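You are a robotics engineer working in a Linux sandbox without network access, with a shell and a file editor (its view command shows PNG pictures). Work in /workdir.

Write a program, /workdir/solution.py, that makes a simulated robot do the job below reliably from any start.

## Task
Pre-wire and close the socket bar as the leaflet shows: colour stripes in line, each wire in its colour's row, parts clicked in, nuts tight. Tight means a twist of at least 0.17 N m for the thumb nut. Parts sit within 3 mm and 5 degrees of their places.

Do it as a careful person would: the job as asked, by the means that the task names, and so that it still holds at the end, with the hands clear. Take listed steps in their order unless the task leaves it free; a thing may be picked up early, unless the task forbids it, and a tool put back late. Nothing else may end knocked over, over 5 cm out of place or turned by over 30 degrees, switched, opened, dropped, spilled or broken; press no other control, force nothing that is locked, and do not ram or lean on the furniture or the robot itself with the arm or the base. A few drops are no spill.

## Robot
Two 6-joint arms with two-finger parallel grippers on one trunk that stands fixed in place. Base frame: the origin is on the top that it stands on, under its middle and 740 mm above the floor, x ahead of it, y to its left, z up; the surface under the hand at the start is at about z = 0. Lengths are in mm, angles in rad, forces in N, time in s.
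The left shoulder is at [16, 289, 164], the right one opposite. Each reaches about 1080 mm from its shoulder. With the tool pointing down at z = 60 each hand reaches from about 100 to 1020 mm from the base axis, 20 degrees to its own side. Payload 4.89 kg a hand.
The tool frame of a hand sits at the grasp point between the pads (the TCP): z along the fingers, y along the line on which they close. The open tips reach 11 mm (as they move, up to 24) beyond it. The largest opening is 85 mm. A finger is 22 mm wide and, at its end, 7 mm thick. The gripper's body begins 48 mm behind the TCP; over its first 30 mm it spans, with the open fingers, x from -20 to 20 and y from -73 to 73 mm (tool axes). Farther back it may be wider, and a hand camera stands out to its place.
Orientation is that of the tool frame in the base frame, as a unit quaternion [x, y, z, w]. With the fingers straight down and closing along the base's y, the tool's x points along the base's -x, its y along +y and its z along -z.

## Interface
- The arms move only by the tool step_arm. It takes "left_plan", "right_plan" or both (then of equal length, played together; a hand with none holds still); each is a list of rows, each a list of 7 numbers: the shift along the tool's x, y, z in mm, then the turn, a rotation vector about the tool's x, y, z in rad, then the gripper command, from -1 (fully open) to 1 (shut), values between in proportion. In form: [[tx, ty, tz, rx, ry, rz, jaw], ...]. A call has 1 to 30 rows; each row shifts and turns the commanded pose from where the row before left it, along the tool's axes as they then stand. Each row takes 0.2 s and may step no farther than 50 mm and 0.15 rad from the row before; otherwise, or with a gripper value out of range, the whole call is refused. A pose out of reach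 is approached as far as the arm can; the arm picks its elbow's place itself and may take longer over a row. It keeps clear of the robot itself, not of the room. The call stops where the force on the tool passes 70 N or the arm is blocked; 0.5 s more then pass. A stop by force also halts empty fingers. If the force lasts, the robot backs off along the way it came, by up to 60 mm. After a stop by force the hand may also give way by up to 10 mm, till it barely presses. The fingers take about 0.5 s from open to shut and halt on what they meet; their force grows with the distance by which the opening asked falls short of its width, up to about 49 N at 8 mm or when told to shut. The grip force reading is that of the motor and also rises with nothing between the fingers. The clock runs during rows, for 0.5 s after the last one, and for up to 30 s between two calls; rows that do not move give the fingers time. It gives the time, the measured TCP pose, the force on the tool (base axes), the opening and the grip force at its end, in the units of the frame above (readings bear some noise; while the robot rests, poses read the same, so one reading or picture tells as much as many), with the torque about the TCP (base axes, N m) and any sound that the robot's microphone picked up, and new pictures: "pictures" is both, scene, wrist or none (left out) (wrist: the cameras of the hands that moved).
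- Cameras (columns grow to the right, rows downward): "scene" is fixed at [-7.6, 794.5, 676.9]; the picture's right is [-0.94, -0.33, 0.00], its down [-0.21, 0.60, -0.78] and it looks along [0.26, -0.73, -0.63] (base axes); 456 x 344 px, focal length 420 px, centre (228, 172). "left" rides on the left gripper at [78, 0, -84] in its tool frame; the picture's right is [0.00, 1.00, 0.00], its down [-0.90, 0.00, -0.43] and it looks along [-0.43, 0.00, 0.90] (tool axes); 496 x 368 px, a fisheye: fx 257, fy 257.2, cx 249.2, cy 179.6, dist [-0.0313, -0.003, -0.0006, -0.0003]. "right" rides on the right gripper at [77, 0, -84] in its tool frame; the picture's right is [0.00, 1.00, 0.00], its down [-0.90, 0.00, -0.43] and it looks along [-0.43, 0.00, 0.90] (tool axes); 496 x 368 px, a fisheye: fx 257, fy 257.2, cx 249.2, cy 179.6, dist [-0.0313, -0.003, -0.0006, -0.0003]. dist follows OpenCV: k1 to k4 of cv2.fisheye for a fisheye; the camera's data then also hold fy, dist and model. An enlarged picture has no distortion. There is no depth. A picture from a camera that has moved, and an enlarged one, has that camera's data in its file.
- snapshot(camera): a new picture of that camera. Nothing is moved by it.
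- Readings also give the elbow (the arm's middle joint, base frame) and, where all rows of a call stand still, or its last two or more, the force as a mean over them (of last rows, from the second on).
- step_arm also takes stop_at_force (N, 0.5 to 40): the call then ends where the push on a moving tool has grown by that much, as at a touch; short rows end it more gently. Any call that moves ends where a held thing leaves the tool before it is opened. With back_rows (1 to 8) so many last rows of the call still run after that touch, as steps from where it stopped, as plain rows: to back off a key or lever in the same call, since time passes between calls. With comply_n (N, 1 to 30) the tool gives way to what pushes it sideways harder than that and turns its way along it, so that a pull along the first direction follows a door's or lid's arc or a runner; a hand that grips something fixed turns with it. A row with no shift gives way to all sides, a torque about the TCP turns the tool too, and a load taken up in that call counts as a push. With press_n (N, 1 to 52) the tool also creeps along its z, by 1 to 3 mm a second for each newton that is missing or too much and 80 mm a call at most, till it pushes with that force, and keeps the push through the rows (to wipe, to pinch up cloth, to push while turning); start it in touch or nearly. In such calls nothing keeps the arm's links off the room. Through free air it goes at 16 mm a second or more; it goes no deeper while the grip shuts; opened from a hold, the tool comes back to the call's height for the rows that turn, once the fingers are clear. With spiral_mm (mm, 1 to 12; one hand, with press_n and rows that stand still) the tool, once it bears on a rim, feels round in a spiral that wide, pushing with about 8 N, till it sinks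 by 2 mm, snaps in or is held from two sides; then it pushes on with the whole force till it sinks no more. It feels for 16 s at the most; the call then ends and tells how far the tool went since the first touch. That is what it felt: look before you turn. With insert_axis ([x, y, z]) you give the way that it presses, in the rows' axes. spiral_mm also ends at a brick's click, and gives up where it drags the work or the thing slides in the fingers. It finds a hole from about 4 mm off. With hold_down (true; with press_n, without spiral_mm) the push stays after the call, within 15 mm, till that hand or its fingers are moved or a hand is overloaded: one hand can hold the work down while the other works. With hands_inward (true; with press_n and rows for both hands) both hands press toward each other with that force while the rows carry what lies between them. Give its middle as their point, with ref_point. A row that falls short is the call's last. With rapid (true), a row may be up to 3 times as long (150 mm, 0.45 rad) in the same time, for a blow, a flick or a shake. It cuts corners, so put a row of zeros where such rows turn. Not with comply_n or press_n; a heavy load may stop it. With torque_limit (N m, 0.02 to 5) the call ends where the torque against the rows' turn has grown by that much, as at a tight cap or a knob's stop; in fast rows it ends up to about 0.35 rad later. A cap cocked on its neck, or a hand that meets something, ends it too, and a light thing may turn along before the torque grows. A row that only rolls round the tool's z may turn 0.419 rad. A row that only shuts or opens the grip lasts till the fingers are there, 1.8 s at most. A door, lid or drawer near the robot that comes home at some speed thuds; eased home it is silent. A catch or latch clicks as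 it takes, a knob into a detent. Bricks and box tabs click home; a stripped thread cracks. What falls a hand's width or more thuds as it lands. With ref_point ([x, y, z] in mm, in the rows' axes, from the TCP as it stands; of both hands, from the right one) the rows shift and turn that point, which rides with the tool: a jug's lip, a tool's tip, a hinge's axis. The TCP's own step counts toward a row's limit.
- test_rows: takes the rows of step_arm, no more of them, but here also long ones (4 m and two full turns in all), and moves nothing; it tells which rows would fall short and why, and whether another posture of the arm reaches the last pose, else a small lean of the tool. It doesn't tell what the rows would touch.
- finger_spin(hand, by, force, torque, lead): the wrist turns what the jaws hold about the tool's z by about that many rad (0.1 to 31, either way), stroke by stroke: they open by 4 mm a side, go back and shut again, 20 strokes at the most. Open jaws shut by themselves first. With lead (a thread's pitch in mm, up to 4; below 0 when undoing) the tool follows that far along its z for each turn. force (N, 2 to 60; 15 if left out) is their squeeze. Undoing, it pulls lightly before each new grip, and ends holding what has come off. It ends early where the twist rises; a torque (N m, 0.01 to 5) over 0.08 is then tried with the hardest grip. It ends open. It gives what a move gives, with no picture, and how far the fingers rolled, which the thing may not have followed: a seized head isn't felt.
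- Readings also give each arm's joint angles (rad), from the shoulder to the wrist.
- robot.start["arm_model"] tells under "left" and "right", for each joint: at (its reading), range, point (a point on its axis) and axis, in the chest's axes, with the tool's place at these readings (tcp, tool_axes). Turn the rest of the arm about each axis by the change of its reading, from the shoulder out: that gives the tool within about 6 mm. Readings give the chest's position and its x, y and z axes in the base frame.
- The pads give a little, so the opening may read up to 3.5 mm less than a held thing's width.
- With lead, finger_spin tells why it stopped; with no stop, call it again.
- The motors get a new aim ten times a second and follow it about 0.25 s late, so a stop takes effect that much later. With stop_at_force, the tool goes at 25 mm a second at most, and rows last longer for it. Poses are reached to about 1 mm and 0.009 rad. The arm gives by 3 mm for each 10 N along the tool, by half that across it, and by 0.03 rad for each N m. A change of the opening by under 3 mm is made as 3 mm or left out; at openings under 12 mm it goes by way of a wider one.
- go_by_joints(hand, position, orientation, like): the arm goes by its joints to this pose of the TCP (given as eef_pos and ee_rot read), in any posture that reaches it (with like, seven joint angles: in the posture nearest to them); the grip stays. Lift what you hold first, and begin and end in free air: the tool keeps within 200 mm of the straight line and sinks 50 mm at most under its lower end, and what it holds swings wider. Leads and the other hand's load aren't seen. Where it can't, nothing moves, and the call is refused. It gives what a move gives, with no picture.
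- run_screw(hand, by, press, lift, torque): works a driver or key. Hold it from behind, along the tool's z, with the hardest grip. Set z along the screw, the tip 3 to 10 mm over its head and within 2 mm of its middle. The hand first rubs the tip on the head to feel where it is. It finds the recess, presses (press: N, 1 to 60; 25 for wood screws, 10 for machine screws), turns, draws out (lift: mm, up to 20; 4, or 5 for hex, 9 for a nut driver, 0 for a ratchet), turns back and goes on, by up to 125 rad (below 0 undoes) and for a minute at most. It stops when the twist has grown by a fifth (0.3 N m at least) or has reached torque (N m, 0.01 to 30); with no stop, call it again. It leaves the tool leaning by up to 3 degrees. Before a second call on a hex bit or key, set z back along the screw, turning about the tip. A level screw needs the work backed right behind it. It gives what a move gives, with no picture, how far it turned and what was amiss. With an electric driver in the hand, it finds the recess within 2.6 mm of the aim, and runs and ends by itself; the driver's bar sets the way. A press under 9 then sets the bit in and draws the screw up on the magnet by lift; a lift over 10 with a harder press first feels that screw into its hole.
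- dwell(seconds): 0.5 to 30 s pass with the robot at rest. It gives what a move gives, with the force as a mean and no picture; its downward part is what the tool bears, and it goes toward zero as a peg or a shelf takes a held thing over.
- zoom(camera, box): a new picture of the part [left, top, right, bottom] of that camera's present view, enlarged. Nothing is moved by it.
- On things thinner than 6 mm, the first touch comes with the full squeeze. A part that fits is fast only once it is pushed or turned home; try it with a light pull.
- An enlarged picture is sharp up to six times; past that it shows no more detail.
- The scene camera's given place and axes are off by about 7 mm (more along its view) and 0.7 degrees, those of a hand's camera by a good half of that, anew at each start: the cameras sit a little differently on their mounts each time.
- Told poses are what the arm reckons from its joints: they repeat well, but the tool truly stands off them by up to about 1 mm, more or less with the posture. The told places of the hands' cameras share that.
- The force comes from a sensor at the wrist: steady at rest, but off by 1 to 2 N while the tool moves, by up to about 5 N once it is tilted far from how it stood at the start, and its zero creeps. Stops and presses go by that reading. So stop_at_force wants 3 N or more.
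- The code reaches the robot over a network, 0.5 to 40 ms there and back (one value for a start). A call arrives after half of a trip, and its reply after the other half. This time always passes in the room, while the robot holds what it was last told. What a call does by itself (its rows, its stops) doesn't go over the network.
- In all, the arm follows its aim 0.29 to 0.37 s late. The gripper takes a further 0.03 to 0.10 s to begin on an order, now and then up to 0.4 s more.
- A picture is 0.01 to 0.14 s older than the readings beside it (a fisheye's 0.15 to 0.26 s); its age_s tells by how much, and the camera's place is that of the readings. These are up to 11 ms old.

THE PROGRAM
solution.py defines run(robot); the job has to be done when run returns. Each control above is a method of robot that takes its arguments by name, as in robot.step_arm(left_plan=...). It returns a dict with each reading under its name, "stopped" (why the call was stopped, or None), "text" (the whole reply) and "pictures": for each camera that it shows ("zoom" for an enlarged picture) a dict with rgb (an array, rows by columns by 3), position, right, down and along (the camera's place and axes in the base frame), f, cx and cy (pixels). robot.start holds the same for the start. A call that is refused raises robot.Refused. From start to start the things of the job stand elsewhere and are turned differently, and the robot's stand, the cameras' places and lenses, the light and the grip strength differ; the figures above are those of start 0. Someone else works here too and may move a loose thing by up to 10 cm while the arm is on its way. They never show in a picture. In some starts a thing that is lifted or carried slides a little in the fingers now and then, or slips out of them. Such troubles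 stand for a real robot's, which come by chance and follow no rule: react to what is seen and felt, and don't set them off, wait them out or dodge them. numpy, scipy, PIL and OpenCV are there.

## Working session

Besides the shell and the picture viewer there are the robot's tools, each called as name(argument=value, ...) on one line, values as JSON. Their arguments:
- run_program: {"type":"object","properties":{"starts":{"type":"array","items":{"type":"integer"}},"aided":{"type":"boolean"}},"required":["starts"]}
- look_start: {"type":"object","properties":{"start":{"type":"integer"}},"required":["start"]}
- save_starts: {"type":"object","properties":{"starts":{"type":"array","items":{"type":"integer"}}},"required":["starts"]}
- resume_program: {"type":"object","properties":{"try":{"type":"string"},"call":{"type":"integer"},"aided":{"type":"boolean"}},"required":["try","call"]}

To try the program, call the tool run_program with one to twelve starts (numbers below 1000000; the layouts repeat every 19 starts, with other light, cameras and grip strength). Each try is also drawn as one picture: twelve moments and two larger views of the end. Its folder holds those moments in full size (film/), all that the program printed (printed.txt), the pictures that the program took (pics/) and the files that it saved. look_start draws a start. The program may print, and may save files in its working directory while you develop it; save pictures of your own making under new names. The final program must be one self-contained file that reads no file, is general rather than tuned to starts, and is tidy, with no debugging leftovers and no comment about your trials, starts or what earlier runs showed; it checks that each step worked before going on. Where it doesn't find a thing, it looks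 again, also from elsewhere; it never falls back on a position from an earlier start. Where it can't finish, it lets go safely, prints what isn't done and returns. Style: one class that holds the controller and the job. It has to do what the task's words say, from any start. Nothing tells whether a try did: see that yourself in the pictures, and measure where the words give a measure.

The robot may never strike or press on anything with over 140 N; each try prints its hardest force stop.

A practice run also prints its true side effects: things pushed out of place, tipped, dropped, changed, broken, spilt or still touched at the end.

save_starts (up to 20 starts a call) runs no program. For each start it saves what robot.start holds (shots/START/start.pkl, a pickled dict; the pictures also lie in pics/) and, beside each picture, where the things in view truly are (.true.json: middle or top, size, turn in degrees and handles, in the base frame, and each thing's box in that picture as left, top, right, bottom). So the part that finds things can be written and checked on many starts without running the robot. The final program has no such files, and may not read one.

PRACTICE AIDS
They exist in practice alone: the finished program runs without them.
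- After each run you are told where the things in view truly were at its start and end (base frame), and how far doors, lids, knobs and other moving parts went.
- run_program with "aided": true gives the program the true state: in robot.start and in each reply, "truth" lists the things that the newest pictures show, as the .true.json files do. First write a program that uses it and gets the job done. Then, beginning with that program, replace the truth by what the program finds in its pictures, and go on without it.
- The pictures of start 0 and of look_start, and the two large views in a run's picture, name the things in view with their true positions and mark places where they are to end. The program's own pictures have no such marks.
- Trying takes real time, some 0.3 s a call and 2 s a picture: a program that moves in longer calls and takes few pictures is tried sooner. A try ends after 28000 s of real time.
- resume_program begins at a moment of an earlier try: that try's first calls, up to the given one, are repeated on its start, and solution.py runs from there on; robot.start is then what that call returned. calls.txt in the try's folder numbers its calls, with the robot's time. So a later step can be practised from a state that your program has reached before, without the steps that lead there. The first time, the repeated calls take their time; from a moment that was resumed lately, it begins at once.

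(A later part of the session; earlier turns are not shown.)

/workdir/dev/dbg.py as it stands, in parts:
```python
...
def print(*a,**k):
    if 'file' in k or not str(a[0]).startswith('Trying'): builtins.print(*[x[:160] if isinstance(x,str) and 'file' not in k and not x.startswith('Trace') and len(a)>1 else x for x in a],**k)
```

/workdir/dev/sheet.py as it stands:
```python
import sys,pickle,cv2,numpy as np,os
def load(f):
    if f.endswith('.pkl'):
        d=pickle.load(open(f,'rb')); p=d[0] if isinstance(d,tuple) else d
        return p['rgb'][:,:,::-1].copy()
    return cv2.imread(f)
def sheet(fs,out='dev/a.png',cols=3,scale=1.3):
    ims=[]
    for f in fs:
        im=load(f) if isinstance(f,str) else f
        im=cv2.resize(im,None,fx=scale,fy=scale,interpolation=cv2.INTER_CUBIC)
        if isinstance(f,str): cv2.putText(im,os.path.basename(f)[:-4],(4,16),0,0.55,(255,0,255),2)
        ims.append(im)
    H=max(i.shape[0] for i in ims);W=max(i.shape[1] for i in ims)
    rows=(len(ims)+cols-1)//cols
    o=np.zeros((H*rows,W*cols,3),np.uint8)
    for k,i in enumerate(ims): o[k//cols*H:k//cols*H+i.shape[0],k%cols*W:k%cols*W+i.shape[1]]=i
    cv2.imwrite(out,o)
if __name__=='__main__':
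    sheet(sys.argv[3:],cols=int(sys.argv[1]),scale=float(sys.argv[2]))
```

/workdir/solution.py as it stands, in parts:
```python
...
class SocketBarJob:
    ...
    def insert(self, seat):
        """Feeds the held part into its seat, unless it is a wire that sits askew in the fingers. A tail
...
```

run_program(starts=[412,413,414,415,416,417,418,52307,188441,370019,642883,905126])

```text
start 412: the program ran to its end; ended at 1350 s after 643 calls; force stops 0; side effects: none; picture: runs/083_start412/film.png
truly, at the start (base frame, mm): back cover middle [413.0, 89.0, 28.0], turned 76.0 degrees; switch module middle [250.0, 440.0, 21.0], turned -88.0 degrees; socket module middle [210.0, 240.0, 21.0], turned 49.0 degrees; socket module middle [259.0, 512.0, 19.0], turned 52.0 degrees; socket module middle [352.0, 555.0, 13.0], turned 106.0 degrees; green link wire middle [280.0, -82.0, 24.0], turned -90.0 degrees; green link wire middle [280.0, -136.0, 24.0], turned -90.0 degrees; green link wire middle [280.0, -190.0, 24.0], turned -90.0 degrees; blue link wire middle [325.0, -82.0, 24.0], turned -90.0 degrees; blue link wire middle [325.0, -136.0, 24.0], turned -90.0 degrees; blue link wire middle [325.0, -190.0, 24.0], turned -90.0 degrees; red link wire middle [235.0, -82.0, 24.0], turned -90.0 degrees; red link wire middle [235.0, -136.0, 24.0], turned -90.0 degrees; red link wire middle [235.0, -190.0, 24.0], turned -90.0 degrees; red tail wire middle [233.0, -230.0, 45.0], turned -90.0 degrees; green tail wire middle [278.0, -230.0, 45.0], turned -90.0 degrees
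truly, at the end (base frame, mm): back cover middle [300.0, 119.0, 41.0], turned -90.0 degrees; switch module middle [299.0, 192.0, 22.0], turned -89.0 degrees; socket module middle [300.0, 48.0, 22.0], turned -90.0 degrees; socket module middle [300.0, 96.0, 22.0], turned -90.0 degrees; socket module middle [300.0, 144.0, 22.0], turned -90.0 degrees; green link wire middle [300.0, 72.0, 41.0], turned -89.0 degrees; green link wire middle [300.0, 120.0, 41.0], turned -90.0 degrees; blue link wire middle [315.0, 72.0, 41.0], turned -90.0 degrees; blue link wire middle [315.0, 120.0, 41.0], turned -89.0 degrees; blue link wire middle [315.0, 168.0, 41.0], turned -90.0 degrees; red tail wire middle [284.0, 204.0, 63.0], turned -90.0 degrees; green tail wire middle [299.0, 204.0, 63.0], turned -45.0 degrees; blue tail wire middle [314.0, 204.0, 63.0], turned -90.0 degrees; cable bush middle [299.0, 203.0, 65.0], turned 90.0 degrees; thumb nut middle [299.0, 242.0, 69.0], turned 149.0 degrees; thumb nut middle [301.0, -2.0, 69.0], turned 74.0 degrees
Trying again: the switch module is not between the fingers.
Trying again: the switch module is not where it was.
The socket bar is assembled.

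start 413: the program ran to its end; ended at 1232 s after 587 calls; force stops 0; side effects: none; picture: runs/083_start413/film.png
truly, at the start (base frame, mm): back cover middle [440.0, 90.0, 28.0], turned -89.0 degrees; switch module middle [284.0, 378.0, 21.0], turned 23.0 degrees; socket module middle [211.0, 395.0, 21.0], turned 16.0 degrees; socket module middle [357.0, 409.0, 21.0], turned -13.0 degrees; socket module middle [330.0, 265.0, 21.0], turned -111.0 degrees; green link wire middle [280.0, -132.0, 24.0], turned -90.0 degrees; green link wire middle [280.0, -186.0, 24.0], turned -90.0 degrees; green link wire middle [280.0, -240.0, 24.0], turned -90.0 degrees; blue link wire middle [325.0, -132.0, 24.0], turned -90.0 degrees; blue link wire middle [325.0, -186.0, 24.0], turned -90.0 degrees; blue link wire middle [325.0, -240.0, 24.0], turned -90.0 degrees; red link wire middle [235.0, -132.0, 24.0], turned -90.0 degrees; red link wire middle [235.0, -186.0, 24.0], turned -90.0 degrees; red link wire middle [235.0, -240.0, 24.0], turned -90.0 degrees; green tail wire middle [278.0, -280.0, 45.0], turned -90.0 degrees; blue tail wire middle [323.0, -280.0, 45.0], turned -90.0 degrees
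truly, at the end (base frame, mm): back cover middle [301.0, 71.0, 41.0], turned -90.0 degrees; switch module middle [300.0, 143.0, 22.0], turned -90.0 degrees; socket module middle [300.0, 47.0, 22.0], turned -90.0 degrees; socket module middle [300.0, 95.0, 22.0], turned -90.0 degrees; socket module middle [301.0, -1.0, 22.0], turned -90.0 degrees; green link wire middle [300.0, 23.0, 41.0], turned -90.0 degrees; green link wire middle [300.0, 71.0, 41.0], turned -90.0 degrees; green link wire middle [300.0, 119.0, 41.0], turned -90.0 degrees; blue link wire middle [315.0, 23.0, 41.0], turned -90.0 degrees; blue link wire middle [315.0, 71.0, 41.0], turned -90.0 degrees; blue link wire middle [315.0, 119.0, 41.0], turned -90.0 degrees; red link wire middle [285.0, 23.0, 41.0], turned -90.0 degrees; red link wire middle [285.0, 71.0, 41.0], turned -90.0 degrees; blue tail wire middle [315.0, 155.0, 63.0], turned -45.0 degrees; cable bush middle [301.0, 155.0, 65.0], turned 89.0 degrees; thumb nut middle [300.0, 193.0, 69.0], turned -105.0 degrees
The socket bar is assembled.

start 414: the program ran to its end; ended at 1322 s after 629 calls; force stops 0; side effects: none; picture: runs/083_start414/film.png
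truly, at the start (base frame, mm): back cover middle [440.0, -10.0, 28.0], turned -89.0 degrees; switch module middle [301.0, 209.0, 21.0], turned 165.0 degrees; socket module middle [234.0, 154.0, 21.0], turned 78.0 degrees; socket module middle [221.0, 364.0, 19.0], turned 137.0 degrees; socket module middle [322.0, 400.0, 13.0], turned 131.0 degrees; green link wire middle [280.0, -232.0, 24.0], turned -90.0 degrees; green link wire middle [280.0, -286.0, 24.0], turned -90.0 degrees; green link wire middle [280.0, -340.0, 24.0], turned -90.0 degrees; blue link wire middle [325.0, -232.0, 24.0], turned -90.0 degrees; blue link wire middle [325.0, -286.0, 24.0], turned -90.0 degrees; blue link wire middle [325.0, -340.0, 24.0], turned -90.0 degrees; red link wire middle [235.0, -232.0, 24.0], turned -90.0 degrees; red link wire middle [235.0, -286.0, 24.0], turned -90.0 degrees; red link wire middle [235.0, -340.0, 24.0], turned -90.0 degrees; red tail wire middle [233.0, -380.0, 45.0], turned -90.0 degrees; green tail wire middle [278.0, -380.0, 45.0], turned -90.0 degrees
truly, at the end (base frame, mm): back cover middle [300.0, -30.0, 41.0], turned -90.0 degrees; switch module middle [299.0, 42.0, 22.0], turned -90.0 degrees; socket module middle [299.0, -102.0, 22.0], turned -90.0 degrees; socket module middle [299.0, -54.0, 22.0], turned -90.0 degrees; socket module middle [299.0, -6.0, 22.0], turned -90.0 degrees; green link wire middle [299.0, -78.0, 41.0], turned -91.0 degrees; green link wire middle [299.0, -30.0, 41.0], turned -90.0 degrees; green link wire middle [299.0, 18.0, 41.0], turned -90.0 degrees; blue link wire middle [314.0, -78.0, 41.0], turned -90.0 degrees; blue link wire middle [314.0, -30.0, 41.0], turned -89.0 degrees; blue link wire middle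 [314.0, 18.0, 41.0], turned -89.0 degrees; red link wire middle [284.0, -78.0, 41.0], turned -90.0 degrees; red link wire middle [284.0, -30.0, 41.0], turned -90.0 degrees; red link wire middle [284.0, 18.0, 41.0], turned -90.0 degrees; red tail wire middle [284.0, 54.0, 63.0], turned 45.0 degrees; green tail wire middle [299.0, 54.0, 63.0], turned -90.0 degrees
Trying again: the socket module is not where it was.
The socket bar is assembled.

start 415: the program ran to its end; ended at 1317 s after 607 calls; force stops 0; side effects: none; picture: runs/083_start415/film.png
truly, at the start (base frame, mm): back cover middle [440.0, -10.0, 28.0], turned -89.0 degrees; switch module middle [216.0, 267.0, 21.0], turned -24.0 degrees; socket module middle [202.0, 133.0, 21.0], turned -83.0 degrees; socket module middle [343.0, 203.0, 21.0], turned -34.0 degrees; socket module middle [276.0, 378.0, 16.0], turned 22.0 degrees; green link wire middle [280.0, -232.0, 24.0], turned -90.0 degrees; green link wire middle [280.0, -286.0, 24.0], turned -90.0 degrees; green link wire middle [280.0, -340.0, 24.0], turned -90.0 degrees; blue link wire middle [325.0, -232.0, 24.0], turned -90.0 degrees; blue link wire middle [325.0, -286.0, 24.0], turned -90.0 degrees; blue link wire middle [325.0, -340.0, 24.0], turned -90.0 degrees; red link wire middle [235.0, -232.0, 24.0], turned -90.0 degrees; red link wire middle [235.0, -286.0, 24.0], turned -90.0 degrees; red link wire middle [235.0, -340.0, 24.0], turned -90.0 degrees; red tail wire middle [233.0, -380.0, 45.0], turned -90.0 degrees; green tail wire middle [278.0, -380.0, 45.0], turned -90.0 degrees
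truly, at the end (base frame, mm): back cover middle [300.0, -29.0, 41.0], turned -90.0 degrees; switch module middle [300.0, 43.0, 22.0], turned -90.0 degrees; socket module middle [300.0, -101.0, 22.0], turned -90.0 degrees; socket module middle [300.0, -53.0, 22.0], turned -90.0 degrees; socket module middle [300.0, -5.0, 22.0], turned -90.0 degrees; green link wire middle [300.0, -77.0, 41.0], turned -90.0 degrees; green link wire middle [300.0, -29.0, 41.0], turned -90.0 degrees; green link wire middle [300.0, 19.0, 41.0], turned -90.0 degrees; blue link wire middle [315.0, -77.0, 41.0], turned -89.0 degrees; blue link wire middle [315.0, -29.0, 41.0], turned -90.0 degrees; blue link wire middle [315.0, 19.0, 41.0], turned -89.0 degrees; red link wire middle [285.0, -77.0, 41.0], turned -89.0 degrees; red link wire middle [285.0, -29.0, 41.0], turned -89.0 degrees; red link wire middle [285.0, 19.0, 41.0], turned -89.0 degrees; red tail wire middle [285.0, 55.0, 63.0], turned 45.0 degrees; green tail wire middle [300.0, 55.0, 63.0], turned -91.0 degrees
Trying again: the socket module is not where it was.
The socket bar is assembled.

start 416: the program ran to its end; ended at 1293 s after 600 calls; force stops 0; side effects: none; picture: runs/083_start416/film.png
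truly, at the start (base frame, mm): back cover middle [440.0, 90.0, 28.0], turned -89.0 degrees; switch module middle [208.0, 401.0, 21.0], turned -127.0 degrees; socket module middle [251.0, 325.0, 21.0], turned 19.0 degrees; socket module middle [321.0, 402.0, 21.0], turned 78.0 degrees; socket module middle [340.0, 319.0, 21.0], turned -113.0 degrees; green link wire middle [280.0, -132.0, 24.0], turned -90.0 degrees; green link wire middle [280.0, -186.0, 24.0], turned -90.0 degrees; green link wire middle [280.0, -240.0, 24.0], turned -90.0 degrees; blue link wire middle [325.0, -132.0, 24.0], turned -90.0 degrees; blue link wire middle [325.0, -186.0, 24.0], turned -90.0 degrees; blue link wire middle [325.0, -240.0, 24.0], turned -90.0 degrees; red link wire middle [235.0, -132.0, 24.0], turned -90.0 degrees; red link wire middle [235.0, -186.0, 24.0], turned -90.0 degrees; red link wire middle [235.0, -240.0, 24.0], turned -90.0 degrees; red tail wire middle [233.0, -280.0, 45.0], turned -90.0 degrees; green tail wire middle [278.0, -280.0, 45.0], turned -90.0 degrees
truly, at the end (base frame, mm): back cover middle [300.0, 71.0, 41.0], turned -90.0 degrees; switch module middle [299.0, 143.0, 22.0], turned -90.0 degrees; socket module middle [300.0, 47.0, 22.0], turned -90.0 degrees; socket module middle [299.0, 95.0, 22.0], turned -90.0 degrees; socket module middle [300.0, -1.0, 22.0], turned -90.0 degrees; green link wire middle [300.0, 23.0, 41.0], turned -90.0 degrees; green link wire middle [299.0, 71.0, 41.0], turned -89.0 degrees; green link wire middle [299.0, 119.0, 41.0], turned -90.0 degrees; blue link wire middle [315.0, 23.0, 41.0], turned -90.0 degrees; blue link wire middle [314.0, 71.0, 41.0], turned -89.0 degrees; blue link wire middle [314.0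, 119.0, 41.0], turned -90.0 degrees; red link wire middle [285.0, 23.0, 41.0], turned -89.0 degrees; red link wire middle [284.0, 71.0, 41.0], turned -90.0 degrees; red link wire middle [284.0, 119.0, 41.0], turned -90.0 degrees; red tail wire middle [284.0, 155.0, 63.0], turned 2.0 degrees; green tail wire middle [299.0, 155.0, 63.0], turned -45.0 degrees
The socket bar is assembled.

start 417: the program ran to its end; ended at 1381 s after 628 calls; force stops 0; side effects: none; picture: runs/083_start417/film.png
truly, at the start (base frame, mm): back cover middle [376.0, -19.0, 28.0], turned -90.0 degrees; switch module middle [205.0, 284.0, 21.0], turned -60.0 degrees; socket module middle [218.0, 139.0, 21.0], turned 177.0 degrees; socket module middle [335.0, 290.0, 21.0], turned -89.0 degrees; socket module middle [252.0, 394.0, 13.0], turned -85.0 degrees; green link wire middle [280.0, -232.0, 24.0], turned -90.0 degrees; green link wire middle [280.0, -286.0, 24.0], turned -90.0 degrees; green link wire middle [280.0, -340.0, 24.0], turned -90.0 degrees; blue link wire middle [325.0, -232.0, 24.0], turned -90.0 degrees; blue link wire middle [325.0, -286.0, 24.0], turned -90.0 degrees; blue link wire middle [325.0, -340.0, 24.0], turned -90.0 degrees; red link wire middle [235.0, -232.0, 24.0], turned -90.0 degrees; red link wire middle [235.0, -286.0, 24.0], turned -90.0 degrees; red link wire middle [235.0, -340.0, 24.0], turned -90.0 degrees; red tail wire middle [233.0, -380.0, 45.0], turned -90.0 degrees; green tail wire middle [278.0, -380.0, 45.0], turned -90.0 degrees
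truly, at the end (base frame, mm): back cover middle [301.0, -31.0, 41.0], turned -90.0 degrees; switch module middle [301.0, 42.0, 22.0], turned -90.0 degrees; socket module middle [301.0, -102.0, 22.0], turned -90.0 degrees; socket module middle [301.0, -54.0, 22.0], turned -90.0 degrees; socket module middle [301.0, -6.0, 22.0], turned -90.0 degrees; green link wire middle [300.0, -78.0, 41.0], turned -91.0 degrees; green link wire middle [301.0, -30.0, 41.0], turned -90.0 degrees; green link wire middle [301.0, 18.0, 41.0], turned -90.0 degrees; blue link wire middle [315.0, -78.0, 41.0], turned -90.0 degrees; blue link wire middle [316.0, -30.0, 41.0], turned -90.0 degrees; blue link wire middle [316.0, 18.0, 41.0], turned -90.0 degrees; red link wire middle [285.0, -78.0, 41.0], turned -90.0 degrees; red link wire middle [286.0, -30.0, 41.0], turned -90.0 degrees; red link wire middle [286.0, 18.0, 41.0], turned -91.0 degrees; red tail wire middle [286.0, 54.0, 63.0], turned 46.0 degrees; green tail wire middle [301.0, 54.0, 63.0], turned -90.0 degrees
Trying again: the thumb nut is not home.
The socket bar is assembled.

start 418: the program ran to its end; ended at 1396 s after 674 calls; force stops 0; side effects: none; picture: runs/083_start418/film.png
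truly, at the start (base frame, mm): back cover middle [469.0, 19.0, 28.0], turned -87.0 degrees; switch module middle [216.0, 264.0, 21.0], turned 23.0 degrees; socket module middle [199.0, 77.0, 21.0], turned 88.0 degrees; socket module middle [324.0, 246.0, 21.0], turned -41.0 degrees; socket module middle [206.0, 388.0, 13.0], turned -147.0 degrees; green link wire middle [280.0, -232.0, 24.0], turned -90.0 degrees; green link wire middle [280.0, -286.0, 24.0], turned -90.0 degrees; green link wire middle [280.0, -340.0, 24.0], turned -90.0 degrees; blue link wire middle [325.0, -232.0, 24.0], turned -90.0 degrees; blue link wire middle [325.0, -286.0, 24.0], turned -90.0 degrees; blue link wire middle [325.0, -340.0, 24.0], turned -90.0 degrees; red link wire middle [235.0, -232.0, 24.0], turned -90.0 degrees; red link wire middle [235.0, -286.0, 24.0], turned -90.0 degrees; red link wire middle [235.0, -340.0, 24.0], turned -90.0 degrees; red tail wire middle [233.0, -380.0, 45.0], turned -90.0 degrees; green tail wire middle [278.0, -380.0, 45.0], turned -90.0 degrees
truly, at the end (base frame, mm): back cover middle [299.0, -29.0, 41.0], turned -90.0 degrees; switch module middle [299.0, 43.0, 22.0], turned -90.0 degrees; socket module middle [299.0, -101.0, 22.0], turned -90.0 degrees; socket module middle [299.0, -53.0, 22.0], turned -90.0 degrees; socket module middle [299.0, -5.0, 22.0], turned -90.0 degrees; green link wire middle [299.0, -77.0, 41.0], turned -89.0 degrees; green link wire middle [299.0, -29.0, 41.0], turned -90.0 degrees; green link wire middle [299.0, 19.0, 41.0], turned -90.0 degrees; blue link wire middle [314.0, -77.0, 41.0], turned -90.0 degrees; blue link wire middle [314.0, -29.0, 41.0], turned -90.0 degrees; blue link wire middle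 [314.0, 19.0, 41.0], turned -90.0 degrees; red link wire middle [284.0, -77.0, 41.0], turned -90.0 degrees; red link wire middle [284.0, -29.0, 41.0], turned -90.0 degrees; red link wire middle [284.0, 19.0, 41.0], turned -90.0 degrees; red tail wire middle [284.0, 55.0, 63.0], turned 46.0 degrees; green tail wire middle [299.0, 55.0, 63.0], turned -90.0 degrees
Trying again: the socket module slipped out of the fingers.
The socket bar is assembled.

start 52307: the program ran to its end; ended at 1268 s after 597 calls; force stops 0; side effects: none; picture: runs/083_start52307/film.png
truly, at the start (base frame, mm): back cover middle [469.0, 19.0, 28.0], turned -87.0 degrees; switch module middle [216.0, 264.0, 21.0], turned 23.0 degrees; socket module middle [199.0, 77.0, 21.0], turned 88.0 degrees; socket module middle [324.0, 246.0, 21.0], turned -41.0 degrees; socket module middle [206.0, 388.0, 13.0], turned -147.0 degrees; green link wire middle [280.0, -232.0, 24.0], turned -90.0 degrees; green link wire middle [280.0, -286.0, 24.0], turned -90.0 degrees; green link wire middle [280.0, -340.0, 24.0], turned -90.0 degrees; blue link wire middle [325.0, -232.0, 24.0], turned -90.0 degrees; blue link wire middle [325.0, -286.0, 24.0], turned -90.0 degrees; blue link wire middle [325.0, -340.0, 24.0], turned -90.0 degrees; red link wire middle [235.0, -232.0, 24.0], turned -90.0 degrees; red link wire middle [235.0, -286.0, 24.0], turned -90.0 degrees; red link wire middle [235.0, -340.0, 24.0], turned -90.0 degrees; red tail wire middle [233.0, -380.0, 45.0], turned -90.0 degrees; green tail wire middle [278.0, -380.0, 45.0], turned -90.0 degrees
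truly, at the end (base frame, mm): back cover middle [300.0, -31.0, 41.0], turned -90.0 degrees; switch module middle [300.0, 41.0, 22.0], turned -90.0 degrees; socket module middle [300.0, -103.0, 22.0], turned -90.0 degrees; socket module middle [300.0, -55.0, 22.0], turned -90.0 degrees; socket module middle [300.0, -7.0, 22.0], turned -90.0 degrees; green link wire middle [300.0, -79.0, 41.0], turned -90.0 degrees; green link wire middle [300.0, -31.0, 41.0], turned -90.0 degrees; green link wire middle [300.0, 17.0, 41.0], turned -90.0 degrees; blue link wire middle [315.0, -79.0, 41.0], turned -90.0 degrees; blue link wire middle [315.0, -31.0, 41.0], turned -90.0 degrees; blue link wire middle [315.0, 17.0, 41.0], turned -90.0 degrees; red link wire middle [285.0, -79.0, 41.0], turned -90.0 degrees; red link wire middle [285.0, -31.0, 41.0], turned -90.0 degrees; red link wire middle [285.0, 17.0, 41.0], turned -90.0 degrees; green tail wire middle [300.0, 53.0, 63.0], turned -89.0 degrees; blue tail wire middle [315.0, 53.0, 63.0], turned -45.0 degrees
The socket bar is assembled.

start 188441: the program ran to its end; ended at 1317 s after 614 calls; force stops 0; side effects: none; picture: runs/083_start188441/film.png
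truly, at the start (base frame, mm): back cover middle [376.0, -19.0, 28.0], turned -90.0 degrees; switch module middle [205.0, 284.0, 21.0], turned -60.0 degrees; socket module middle [218.0, 139.0, 21.0], turned 177.0 degrees; socket module middle [335.0, 290.0, 21.0], turned -89.0 degrees; socket module middle [252.0, 394.0, 13.0], turned -85.0 degrees; green link wire middle [280.0, -232.0, 24.0], turned -90.0 degrees; green link wire middle [280.0, -286.0, 24.0], turned -90.0 degrees; green link wire middle [280.0, -340.0, 24.0], turned -90.0 degrees; blue link wire middle [325.0, -232.0, 24.0], turned -90.0 degrees; blue link wire middle [325.0, -286.0, 24.0], turned -90.0 degrees; blue link wire middle [325.0, -340.0, 24.0], turned -90.0 degrees; red link wire middle [235.0, -232.0, 24.0], turned -90.0 degrees; red link wire middle [235.0, -286.0, 24.0], turned -90.0 degrees; red link wire middle [235.0, -340.0, 24.0], turned -90.0 degrees; red tail wire middle [233.0, -380.0, 45.0], turned -90.0 degrees; green tail wire middle [278.0, -380.0, 45.0], turned -90.0 degrees
truly, at the end (base frame, mm): back cover middle [301.0, -31.0, 41.0], turned -90.0 degrees; switch module middle [300.0, 41.0, 22.0], turned -90.0 degrees; socket module middle [301.0, -103.0, 22.0], turned -90.0 degrees; socket module middle [300.0, -55.0, 22.0], turned -90.0 degrees; socket module middle [300.0, -7.0, 22.0], turned -90.0 degrees; green link wire middle [300.0, -79.0, 41.0], turned -90.0 degrees; green link wire middle [300.0, -31.0, 41.0], turned -90.0 degrees; green link wire middle [300.0, 17.0, 41.0], turned -90.0 degrees; blue link wire middle [315.0, -79.0, 41.0], turned -90.0 degrees; blue link wire middle [315.0, -31.0, 41.0], turned -90.0 degrees; blue link wire middle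 [315.0, 17.0, 41.0], turned -90.0 degrees; red link wire middle [285.0, -79.0, 41.0], turned -90.0 degrees; red link wire middle [285.0, -31.0, 41.0], turned -90.0 degrees; red link wire middle [285.0, 17.0, 41.0], turned -90.0 degrees; green tail wire middle [300.0, 53.0, 63.0], turned -90.0 degrees; blue tail wire middle [315.0, 53.0, 63.0], turned -45.0 degrees
The socket bar is assembled.

start 370019: the program ran to its end; ended at 1296 s after 602 calls; force stops 0; side effects: none; picture: runs/083_start370019/film.png
truly, at the start (base frame, mm): back cover middle [413.0, 89.0, 28.0], turned 76.0 degrees; switch module middle [250.0, 440.0, 21.0], turned -88.0 degrees; socket module middle [210.0, 240.0, 21.0], turned 49.0 degrees; socket module middle [259.0, 512.0, 19.0], turned 52.0 degrees; socket module middle [352.0, 555.0, 13.0], turned 106.0 degrees; blue link wire middle [325.0, -82.0, 24.0], turned -90.0 degrees; blue link wire middle [325.0, -136.0, 24.0], turned -90.0 degrees; blue link wire middle [325.0, -190.0, 24.0], turned -90.0 degrees; blue tail wire middle [323.0, -230.0, 45.0], turned -90.0 degrees; cable bush middle [406.0, 341.0, 15.0], turned 149.0 degrees; thumb nut middle [356.0, -90.0, 16.0], turned 111.0 degrees; thumb nut middle [436.0, -157.0, 16.0], turned 90.0 degrees; socket bar leaflet middle [620.0, 148.0, 133.0], turned -90.0 degrees
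truly, at the end (base frame, mm): back cover middle [300.0, 121.0, 41.0], turned -90.0 degrees; switch module middle [301.0, 192.0, 22.0], turned -90.0 degrees; socket module middle [301.0, 96.0, 22.0], turned -90.0 degrees; socket module middle [301.0, 144.0, 22.0], turned -90.0 degrees; red tail wire middle [286.0, 204.0, 63.0], turned -90.0 degrees; green tail wire middle [301.0, 204.0, 63.0], turned -45.0 degrees; blue tail wire middle [316.0, 204.0, 63.0], turned -90.0 degrees; cable bush middle [300.0, 205.0, 65.0], turned 91.0 degrees; thumb nut middle [301.0, 242.0, 69.0], turned 172.0 degrees; thumb nut middle [301.0, -2.0, 69.0], turned 84.0 degrees; red tape gun middle [154.0, -581.0, 29.0], turned 10.0 degrees
The socket bar is assembled.

start 642883: the program ran to its end; ended at 1280 s after 615 calls; force stops 0; side effects: none; picture: runs/083_start642883/film.png
truly, at the start (base frame, mm): back cover middle [376.0, -19.0, 28.0], turned -90.0 degrees; switch module middle [205.0, 284.0, 21.0], turned -60.0 degrees; socket module middle [218.0, 139.0, 21.0], turned 177.0 degrees; socket module middle [335.0, 290.0, 21.0], turned -89.0 degrees; socket module middle [252.0, 394.0, 13.0], turned -85.0 degrees; green link wire middle [280.0, -232.0, 24.0], turned -90.0 degrees; green link wire middle [280.0, -286.0, 24.0], turned -90.0 degrees; green link wire middle [280.0, -340.0, 24.0], turned -90.0 degrees; blue link wire middle [325.0, -232.0, 24.0], turned -90.0 degrees; blue link wire middle [325.0, -286.0, 24.0], turned -90.0 degrees; blue link wire middle [325.0, -340.0, 24.0], turned -90.0 degrees; red link wire middle [235.0, -232.0, 24.0], turned -90.0 degrees; red link wire middle [235.0, -286.0, 24.0], turned -90.0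 degrees; red link wire middle [235.0, -340.0, 24.0], turned -90.0 degrees; red tail wire middle [233.0, -380.0, 45.0], turned -90.0 degrees; green tail wire middle [278.0, -380.0, 45.0], turned -90.0 degrees
truly, at the end (base frame, mm): back cover middle [299.0, -30.0, 41.0], turned -90.0 degrees; switch module middle [299.0, 42.0, 22.0], turned -90.0 degrees; socket module middle [300.0, -102.0, 22.0], turned -90.0 degrees; socket module middle [300.0, -54.0, 22.0], turned -90.0 degrees; socket module middle [300.0, -6.0, 22.0], turned -90.0 degrees; green link wire middle [300.0, -78.0, 41.0], turned -90.0 degrees; green link wire middle [300.0, -30.0, 41.0], turned -90.0 degrees; green link wire middle [299.0, 18.0, 41.0], turned -89.0 degrees; blue link wire middle [315.0, -78.0, 41.0], turned -89.0 degrees; blue link wire middle [315.0, -30.0, 41.0], turned -89.0 degrees; blue link wire middle [314.0, 18.0, 41.0], turned -90.0 degrees; red link wire middle [285.0, -78.0, 41.0], turned -90.0 degrees; red link wire middle [285.0, -30.0, 41.0], turned -90.0 degrees; red link wire middle [284.0, 18.0, 41.0], turned -90.0 degrees; green tail wire middle [299.0, 54.0, 63.0], turned -89.0 degrees; blue tail wire middle [314.0, 54.0, 63.0], turned -44.0 degrees
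The socket bar is assembled.

start 905126: the program ran to its end; ended at 1266 s after 596 calls; force stops 0; side effects: none; picture: runs/083_start905126/film.png
truly, at the start (base frame, mm): back cover middle [440.0, 90.0, 28.0], turned -89.0 degrees; switch module middle [201.0, 374.0, 21.0], turned -86.0 degrees; socket module middle [261.0, 284.0, 21.0], turned -143.0 degrees; socket module middle [308.0, 434.0, 21.0], turned -45.0 degrees; socket module middle [336.0, 261.0, 21.0], turned 167.0 degrees; green link wire middle [280.0, -132.0, 24.0], turned -90.0 degrees; green link wire middle [280.0, -186.0, 24.0], turned -90.0 degrees; green link wire middle [280.0, -240.0, 24.0], turned -90.0 degrees; blue link wire middle [325.0, -132.0, 24.0], turned -90.0 degrees; blue link wire middle [325.0, -186.0, 24.0], turned -90.0 degrees; blue link wire middle [325.0, -240.0, 24.0], turned -90.0 degrees; red link wire middle [235.0, -132.0, 24.0], turned -90.0 degrees; red link wire middle [235.0, -186.0, 24.0], turned -90.0 degrees; red link wire middle [235.0, -240.0, 24.0], turned -90.0 degrees; red tail wire middle [233.0, -280.0, 45.0], turned -90.0 degrees; green tail wire middle [278.0, -280.0, 45.0], turned -90.0 degrees
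truly, at the end (base frame, mm): back cover middle [302.0, 71.0, 41.0], turned -90.0 degrees; switch module middle [301.0, 143.0, 22.0], turned -90.0 degrees; socket module middle [301.0, 47.0, 22.0], turned -90.0 degrees; socket module middle [301.0, 95.0, 22.0], turned -90.0 degrees; socket module middle [301.0, -1.0, 22.0], turned -90.0 degrees; green link wire middle [301.0, 23.0, 41.0], turned -90.0 degrees; green link wire middle [301.0, 71.0, 41.0], turned -90.0 degrees; green link wire middle [301.0, 119.0, 41.0], turned -90.0 degrees; blue link wire middle [316.0, 23.0, 41.0], turned -91.0 degrees; blue link wire middle [316.0, 71.0, 41.0], turned -91.0 degrees; blue link wire middle [316.0, 119.0, 41.0], turned -91.0 degrees; red link wire middle [286.0, 23.0, 41.0], turned -91.0 degrees; red link wire middle [286.0, 71.0, 41.0], turned -91.0 degrees; red link wire middle [286.0, 119.0, 41.0], turned -91.0 degrees; red tail wire middle [286.0, 155.0, 63.0], turned -44.0 degrees; green tail wire middle [301.0, 155.0, 63.0], turned 2.0 degrees
The socket bar is assembled.
```

```bash
cd /workdir && cmp solution.py runs/083_start417/solution.py && cmp solution.py /tmp/final_71.py && echo "solution.py is the tested final build"
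echo "finger_spin durations per try:"; for d in runs/072_* runs/083_*; do echo -n "${d#*start}: "; awk '{d=$2-p; p=$2; if($4=="finger_spin") printf "%s:%.0f ", $1, d}' $d/calls.txt; echo; done
awk '{d=$2-p; p=$2; if($1>520){ if($4=="zoom") printf "\n%s Z ", $1; else if ($4=="test_rows") printf "t "; else printf "%.1f ", d}}' runs/083_start417/calls.txt; echo
grep -H Trying runs/072_*/printed.txt runs/083_*/printed.txt | sed 's/runs\///; s/\/printed.txt//'
python3 - <<'EOP'
import glob,sys,cv2
sys.path.insert(0,'dev')
from sheet import sheet
fs=sorted(glob.glob('runs/083_start417/pics/*_zoom.png'),key=lambda f:int(f.split('/')[-1].split('_')[0]))[-18:]
ims=[]
for f in fs:
    im=cv2.resize(cv2.imread(f),(280,280)); cv2.putText(im,f.split('/')[-1][:3],(4,20),0,0.7,(255,0,255),2); ims.append(im)
sheet(ims,cols=6,scale=1)
EOP
```

```text
solution.py is the tested final build
finger_spin durations per try:
400: 572:61 573:63 574:34 621:63 622:62 623:32 
401: 744:62 745:62 746:34 798:65 799:62 800:35 
402: 581:63 582:62 583:32 614:62 615:62 616:34 
403: 552:64 553:61 554:32 583:62 584:62 585:42 
404: 604:61 605:60 606:33 637:63 638:61 639:33 
405: 559:62 560:62 561:33 590:64 591:62 592:34 
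406: 583:63 584:61 585:33 614:64 615:60 616:32 
407: 551:64 552:61 553:33 584:64 585:60 586:34 
408: 594:62 595:59 596:32 654:63 655:61 656:32 
409: 592:64 593:62 594:35 623:64 624:62 625:33 
410: 556:64 557:62 558:34 587:63 588:63 589:34 
411: 550:65 551:61 552:34 583:63 584:63 585:34 
188441: 576:64 577:62 578:35 609:64 610:62 611:34 
370019: 566:64 567:62 568:35 597:64 598:60 599:34 
412: 605:65 606:61 607:33 638:64 639:62 640:33 
413: 551:63 552:60 553:33 582:63 583:60 584:33 
414: 593:63 594:61 595:34 624:63 625:61 626:34 
415: 571:66 572:61 573:33 602:66 603:63 604:34 
416: 564:64 565:64 566:34 595:64 596:65 597:35 
417: 579:66 580:43 593:65 594:34 623:64 624:63 625:35 
418: 636:65 637:61 638:34 669:63 670:62 671:33 
52307: 561:63 562:63 563:33 592:63 593:62 594:33 
642883: 579:63 580:61 581:33 610:64 611:61 612:34 
905126: 560:62 561:61 562:33 591:65 592:61 593:34 
0.9 1.1 1.7 t t t 4.1 
528 Z t 5.1 
531 Z t 5.1 
534 Z t 5.1 
537 Z t t 4.1 
541 Z 1.2 2.1 1.1 1.5 5.1 
547 Z 1.7 3.7 0.9 0.9 1.5 t t t 4.1 
557 Z t t 4.1 
561 Z 1.3 2.1 1.1 1.5 3.9 
567 Z 2.8 
569 Z 2.7 
571 Z 1.5 2.1 0.9 1.1 1.5 2.7 1.7 65.5 42.9 1.7 1.1 0.9 t t t 4.1 
588 Z t t 3.9 1.7 65.2 33.5 1.7 
596 Z t t t 4.0 
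601 Z t t 4.1 
605 Z 1.2 2.1 1.1 1.5 4.0 
611 Z 2.7 
613 Z 2.7 
615 Z 1.5 2.6 0.9 1.1 1.5 3.9 1.7 64.1 63.4 35.0 1.7 
627 Z 4.5 
072_start400:Trying again: the thumb nut is not where it was.
072_start401:Trying again: the green link has turned in the fingers.
072_start401:Trying again: the back cover slipped out of the fingers.
072_start401:Trying again: the thumb nut is not where it was.
072_start401:Trying again: the thumb nut slipped out of the fingers.
072_start409:Trying again: the socket module is not where it was.
083_start412:Trying again: the switch module is not between the fingers.
083_start412:Trying again: the switch module is not where it was.
083_start414:Trying again: the socket module is not where it was.
083_start415:Trying again: the socket module is not where it was.
083_start417:Trying again: the thumb nut is not home.
083_start418:Trying again: the socket module slipped out of the fingers.
```

View /workdir/dev/a.png

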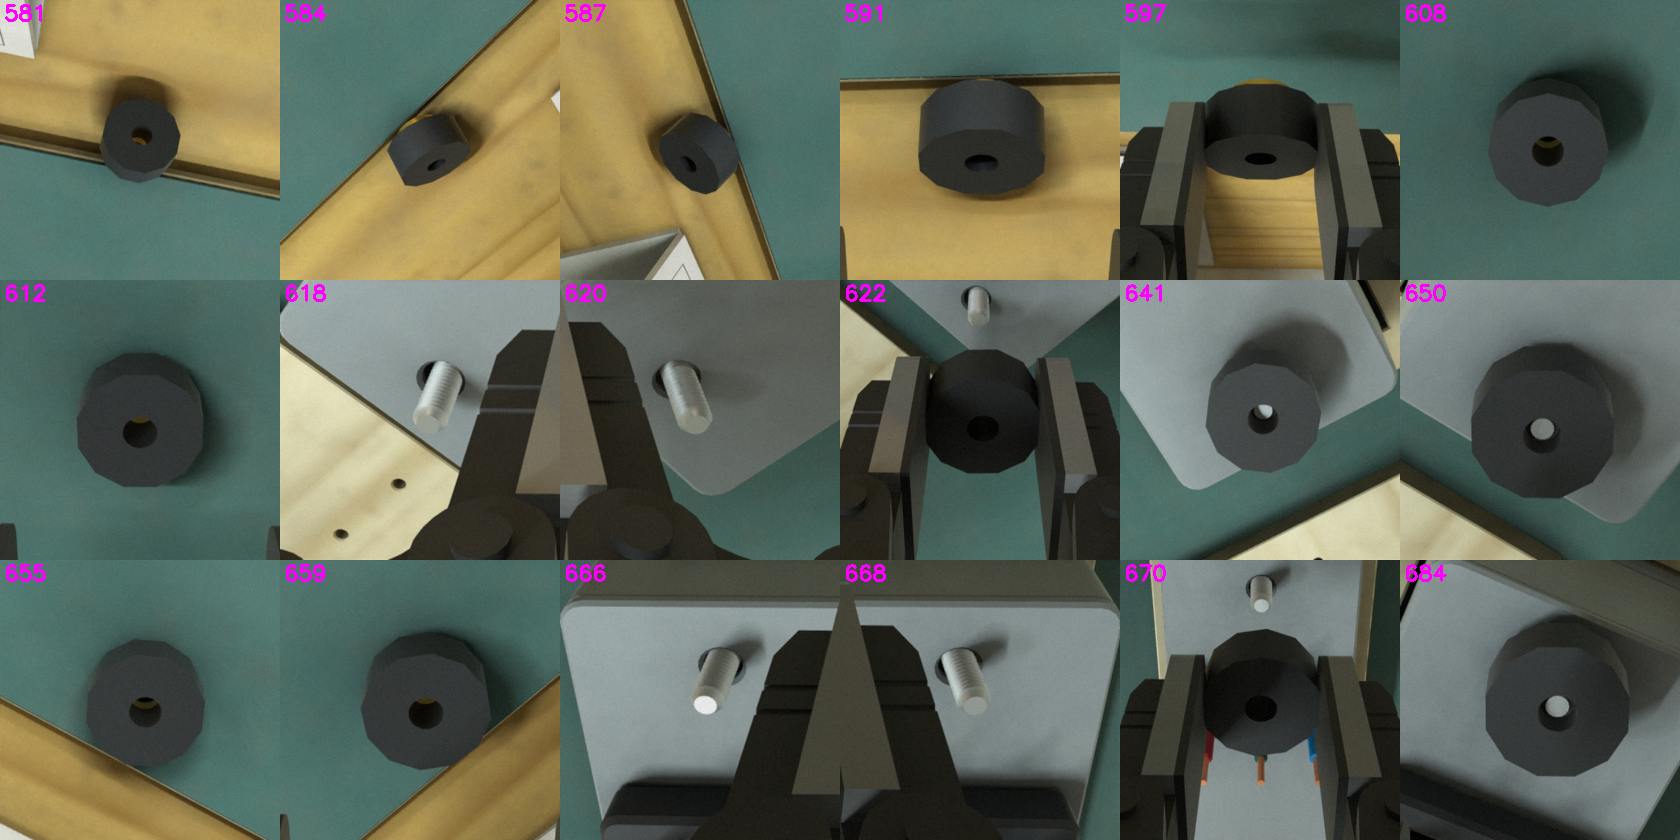

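```bash
cd /workdir && python3 - <<'EOP'
import glob,sys,cv2
sys.path.insert(0,'dev')
from sheet import sheet
ims=[]
for d in sorted(glob.glob('runs/083_*')):
    fs=sorted(glob.glob(d+'/pics/*_zoom.png'),key=lambda f:int(f.split('/')[-1].split('_')[0]))
    im=cv2.resize(cv2.imread(fs[-1]),(280,280)); cv2.putText(im,d.split('start')[1],(4,20),0,0.7,(255,0,255),2); ims.append(im)
    ims.append(cv2.resize(cv2.imread(d+'/film.png')[600:,690:1230],(280,280)))
sheet(ims,cols=6,scale=1)
EOP
cat > solution.py <<'EOP'
def run(robot):
    print(robot.start["stopped"])
    print([l for l in robot.start["text"].split("\n") if not any(w in l for w in ("joint", "elbow", "chest", "ee_rot"))])
EOP
```

```text
(no output)
```

View /workdir/dev/a.png

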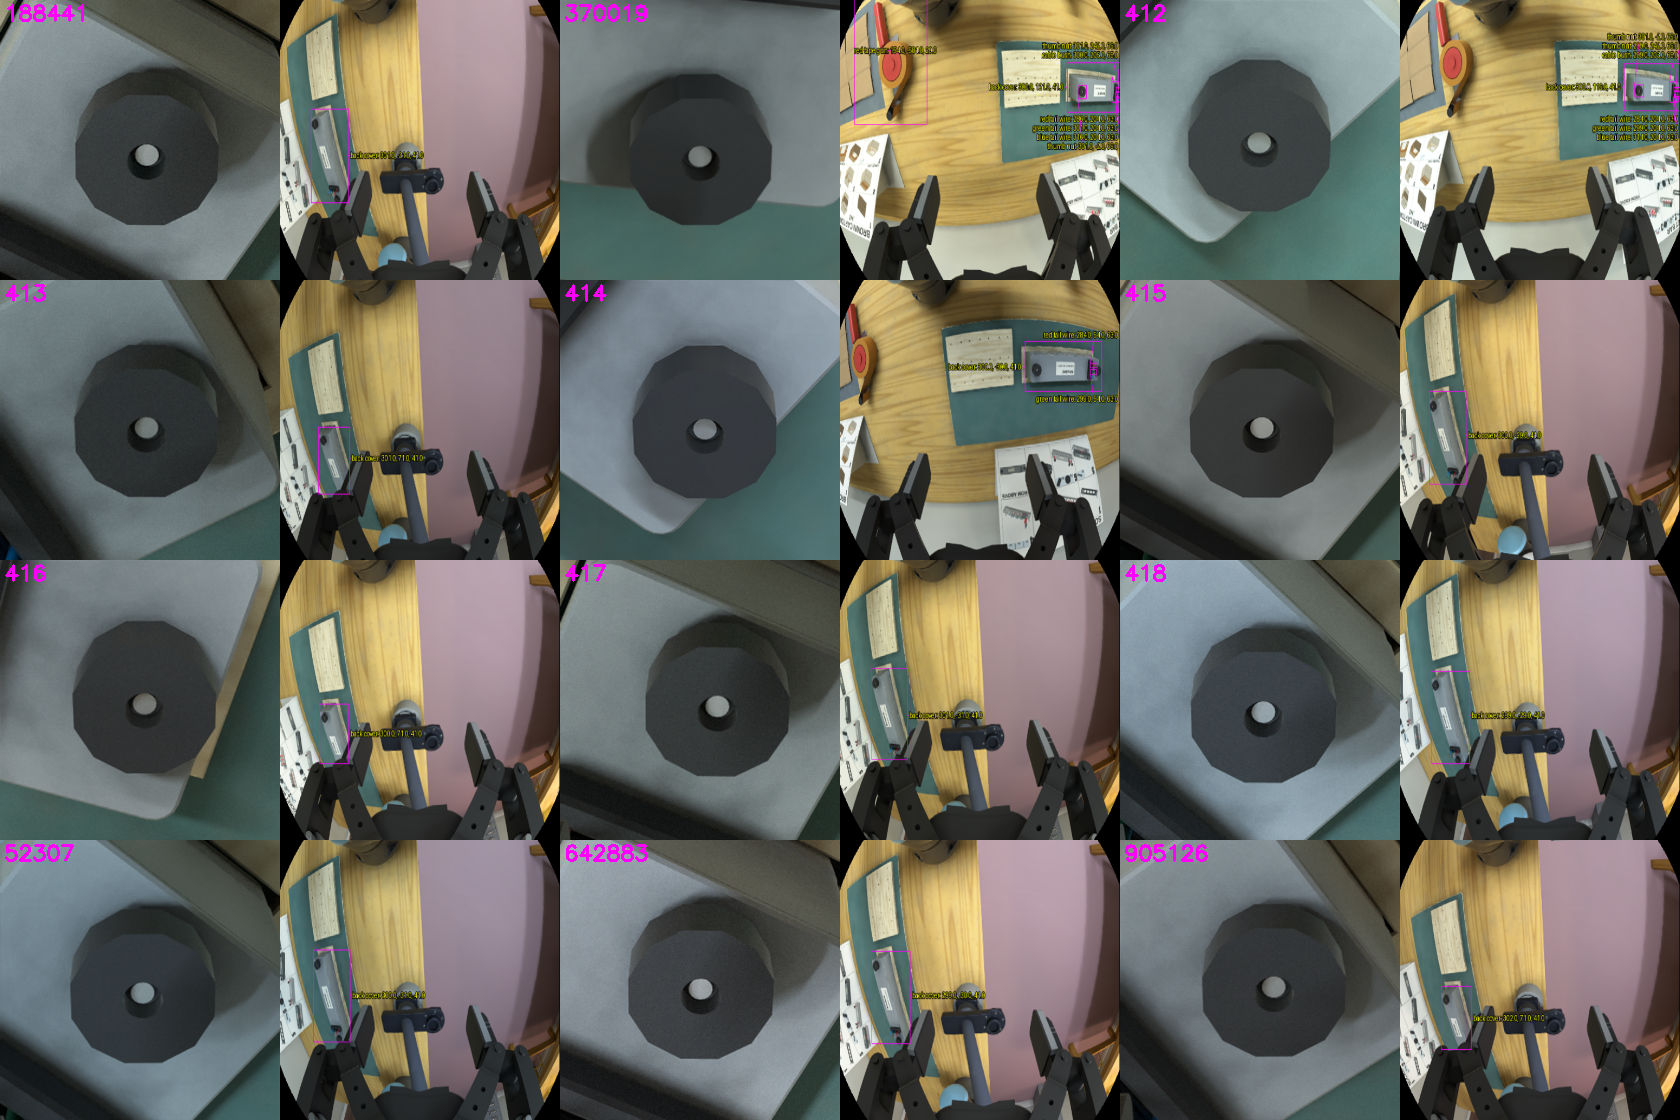

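resume_program(try="083_start417", call=580)

```text
start 417: the program ran to its end; ended at 1038 s after 0 calls; force stops 0; side effects: bar nut2 is still touched; picture: runs/084_start417/film.png
truly, at the start (base frame, mm): back cover middle [376.0, -19.0, 28.0], turned -90.0 degrees; switch module middle [205.0, 284.0, 21.0], turned -60.0 degrees; socket module middle [218.0, 139.0, 21.0], turned 177.0 degrees; socket module middle [335.0, 290.0, 21.0], turned -89.0 degrees; socket module middle [252.0, 394.0, 13.0], turned -85.0 degrees; green link wire middle [280.0, -232.0, 24.0], turned -90.0 degrees; green link wire middle [280.0, -286.0, 24.0], turned -90.0 degrees; green link wire middle [280.0, -340.0, 24.0], turned -90.0 degrees; blue link wire middle [325.0, -232.0, 24.0], turned -90.0 degrees; blue link wire middle [325.0, -286.0, 24.0], turned -90.0 degrees; blue link wire middle [325.0, -340.0, 24.0], turned -90.0 degrees; red link wire middle [235.0, -232.0, 24.0], turned -90.0 degrees; red link wire middle [235.0, -286.0, 24.0], turned -90.0 degrees; red link wire middle [235.0, -340.0, 24.0], turned -90.0 degrees; red tail wire middle [233.0, -380.0, 45.0], turned -90.0 degrees; green tail wire middle [278.0, -380.0, 45.0], turned -90.0 degrees
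truly, at the end (base frame, mm): back cover middle [300.0, -31.0, 41.0], turned -90.0 degrees; switch module middle [300.0, 41.0, 22.0], turned -90.0 degrees; socket module middle [299.0, -103.0, 22.0], turned -90.0 degrees; socket module middle [299.0, -55.0, 22.0], turned -90.0 degrees; socket module middle [300.0, -7.0, 22.0], turned -90.0 degrees; green link wire middle [299.0, -79.0, 41.0], turned -91.0 degrees; green link wire middle [299.0, -31.0, 41.0], turned -90.0 degrees; green link wire middle [300.0, 17.0, 41.0], turned -91.0 degrees; blue link wire middle [314.0, -79.0, 41.0], turned -90.0 degrees; blue link wire middle [314.0, -31.0, 41.0], turned -90.0 degrees; blue link wire middle [315.0, 17.0, 41.0], turned -90.0 degrees; red link wire middle [284.0, -79.0, 41.0], turned -90.0 degrees; red link wire middle [284.0, -31.0, 41.0], turned -90.0 degrees; red link wire middle [285.0, 17.0, 41.0], turned -91.0 degrees; red tail wire middle [285.0, 53.0, 63.0], turned 45.0 degrees; green tail wire middle [300.0, 53.0, 63.0], turned -90.0 degrees
the grip shut on nothing
['time: 1037.6', 'left_eef_pos: [299.7, -152.9, 103.5]', 'left_ft_force: [-0.1, 0.6, 0.6]', 'left_mean force: [-0.11, 0.49, 0.94]', 'left_moment: [-0.11, 0.0, -0.01]', 'left_opening: 0.0', 'left_grip_force: 40.8', 'right_eef_pos: [-58.3, -190.5, 349.9]', 'right_ft_force: [0.5, -0.2, 0.1]', 'right_mean force: [0.44, -0.15, 0.14]', 'right_moment: [0.01, 0.07, 0.0]', 'right_opening: 85.3', 'right_grip_force: 0.0', 'fingers rolled: 3.508', 'strokes: 3', 'stopped: the grip shut on nothing']
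```

resume_program(try="083_start417", call=594)

```text
start 417: the program ran to its end; ended at 1161 s after 0 calls; force stops 0; side effects: none; picture: runs/085_start417/film.png
truly, at the start (base frame, mm): back cover middle [376.0, -19.0, 28.0], turned -90.0 degrees; switch module middle [205.0, 284.0, 21.0], turned -60.0 degrees; socket module middle [218.0, 139.0, 21.0], turned 177.0 degrees; socket module middle [335.0, 290.0, 21.0], turned -89.0 degrees; socket module middle [252.0, 394.0, 13.0], turned -85.0 degrees; green link wire middle [280.0, -232.0, 24.0], turned -90.0 degrees; green link wire middle [280.0, -286.0, 24.0], turned -90.0 degrees; green link wire middle [280.0, -340.0, 24.0], turned -90.0 degrees; blue link wire middle [325.0, -232.0, 24.0], turned -90.0 degrees; blue link wire middle [325.0, -286.0, 24.0], turned -90.0 degrees; blue link wire middle [325.0, -340.0, 24.0], turned -90.0 degrees; red link wire middle [235.0, -232.0, 24.0], turned -90.0 degrees; red link wire middle [235.0, -286.0, 24.0], turned -90.0 degrees; red link wire middle [235.0, -340.0, 24.0], turned -90.0 degrees; red tail wire middle [233.0, -380.0, 45.0], turned -90.0 degrees; green tail wire middle [278.0, -380.0, 45.0], turned -90.0 degrees
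truly, at the end (base frame, mm): back cover middle [299.0, -32.0, 41.0], turned -90.0 degrees; red tail wire middle [284.0, 53.0, 63.0], turned 46.0 degrees; green tail wire middle [299.0, 53.0, 63.0], turned -90.0 degrees; blue tail wire middle [314.0, 53.0, 63.0], turned -44.0 degrees; cable bush middle [299.0, 52.0, 66.0], turned 89.0 degrees; thumb nut middle [476.0, -179.0, 16.0], turned -139.0 degrees; thumb nut middle [299.0, -153.0, 69.0], turned 19.0 degrees; socket bar board middle [345.0, -30.0, 9.0], turned -90.0 degrees; socket bar frame middle [299.0, -31.0, 41.0], turned -90.0 degrees; socket bar leaflet middle [620.0, -30.0, 133.0], turned -90.0 degrees
the twist at the wrist rose to the torque asked for
['time: 1161.4', 'left_eef_pos: [299.9, -152.5, 97.6]', 'left_ft_force: [-0.3, 0.6, 0.2]', 'left_mean force: [-0.28, 0.43, 0.46]', 'left_moment: [-0.09, -0.02, 0.01]', 'left_opening: 37.2', 'left_grip_force: 0.1', 'right_eef_pos: [-58.3, -190.5, 349.9]', 'right_ft_force: [0.4, 0.1, 0.0]', 'right_mean force: [0.39, -0.06, 0.02]', 'right_moment: [-0.03, 0.06, 0.01]', 'right_opening: 85.3', 'right_grip_force: 0.0', 'fingers rolled: 3.491', 'strokes: 4', 'stopped: the twist at the wrist rose to the torque asked for']
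```

```bash
cd /workdir && cp /tmp/final_71.py solution.py && cmp solution.py runs/083_start417/solution.py && cmp solution.py runs/072_start400/solution.py && echo "solution.py = the build of the last 24 tries" && wc -l solution.py && tail -4 solution.py
```

```text
solution.py = the build of the last 24 tries
1832 solution.py


def run(robot):
    SocketBarJob(robot).run()
```

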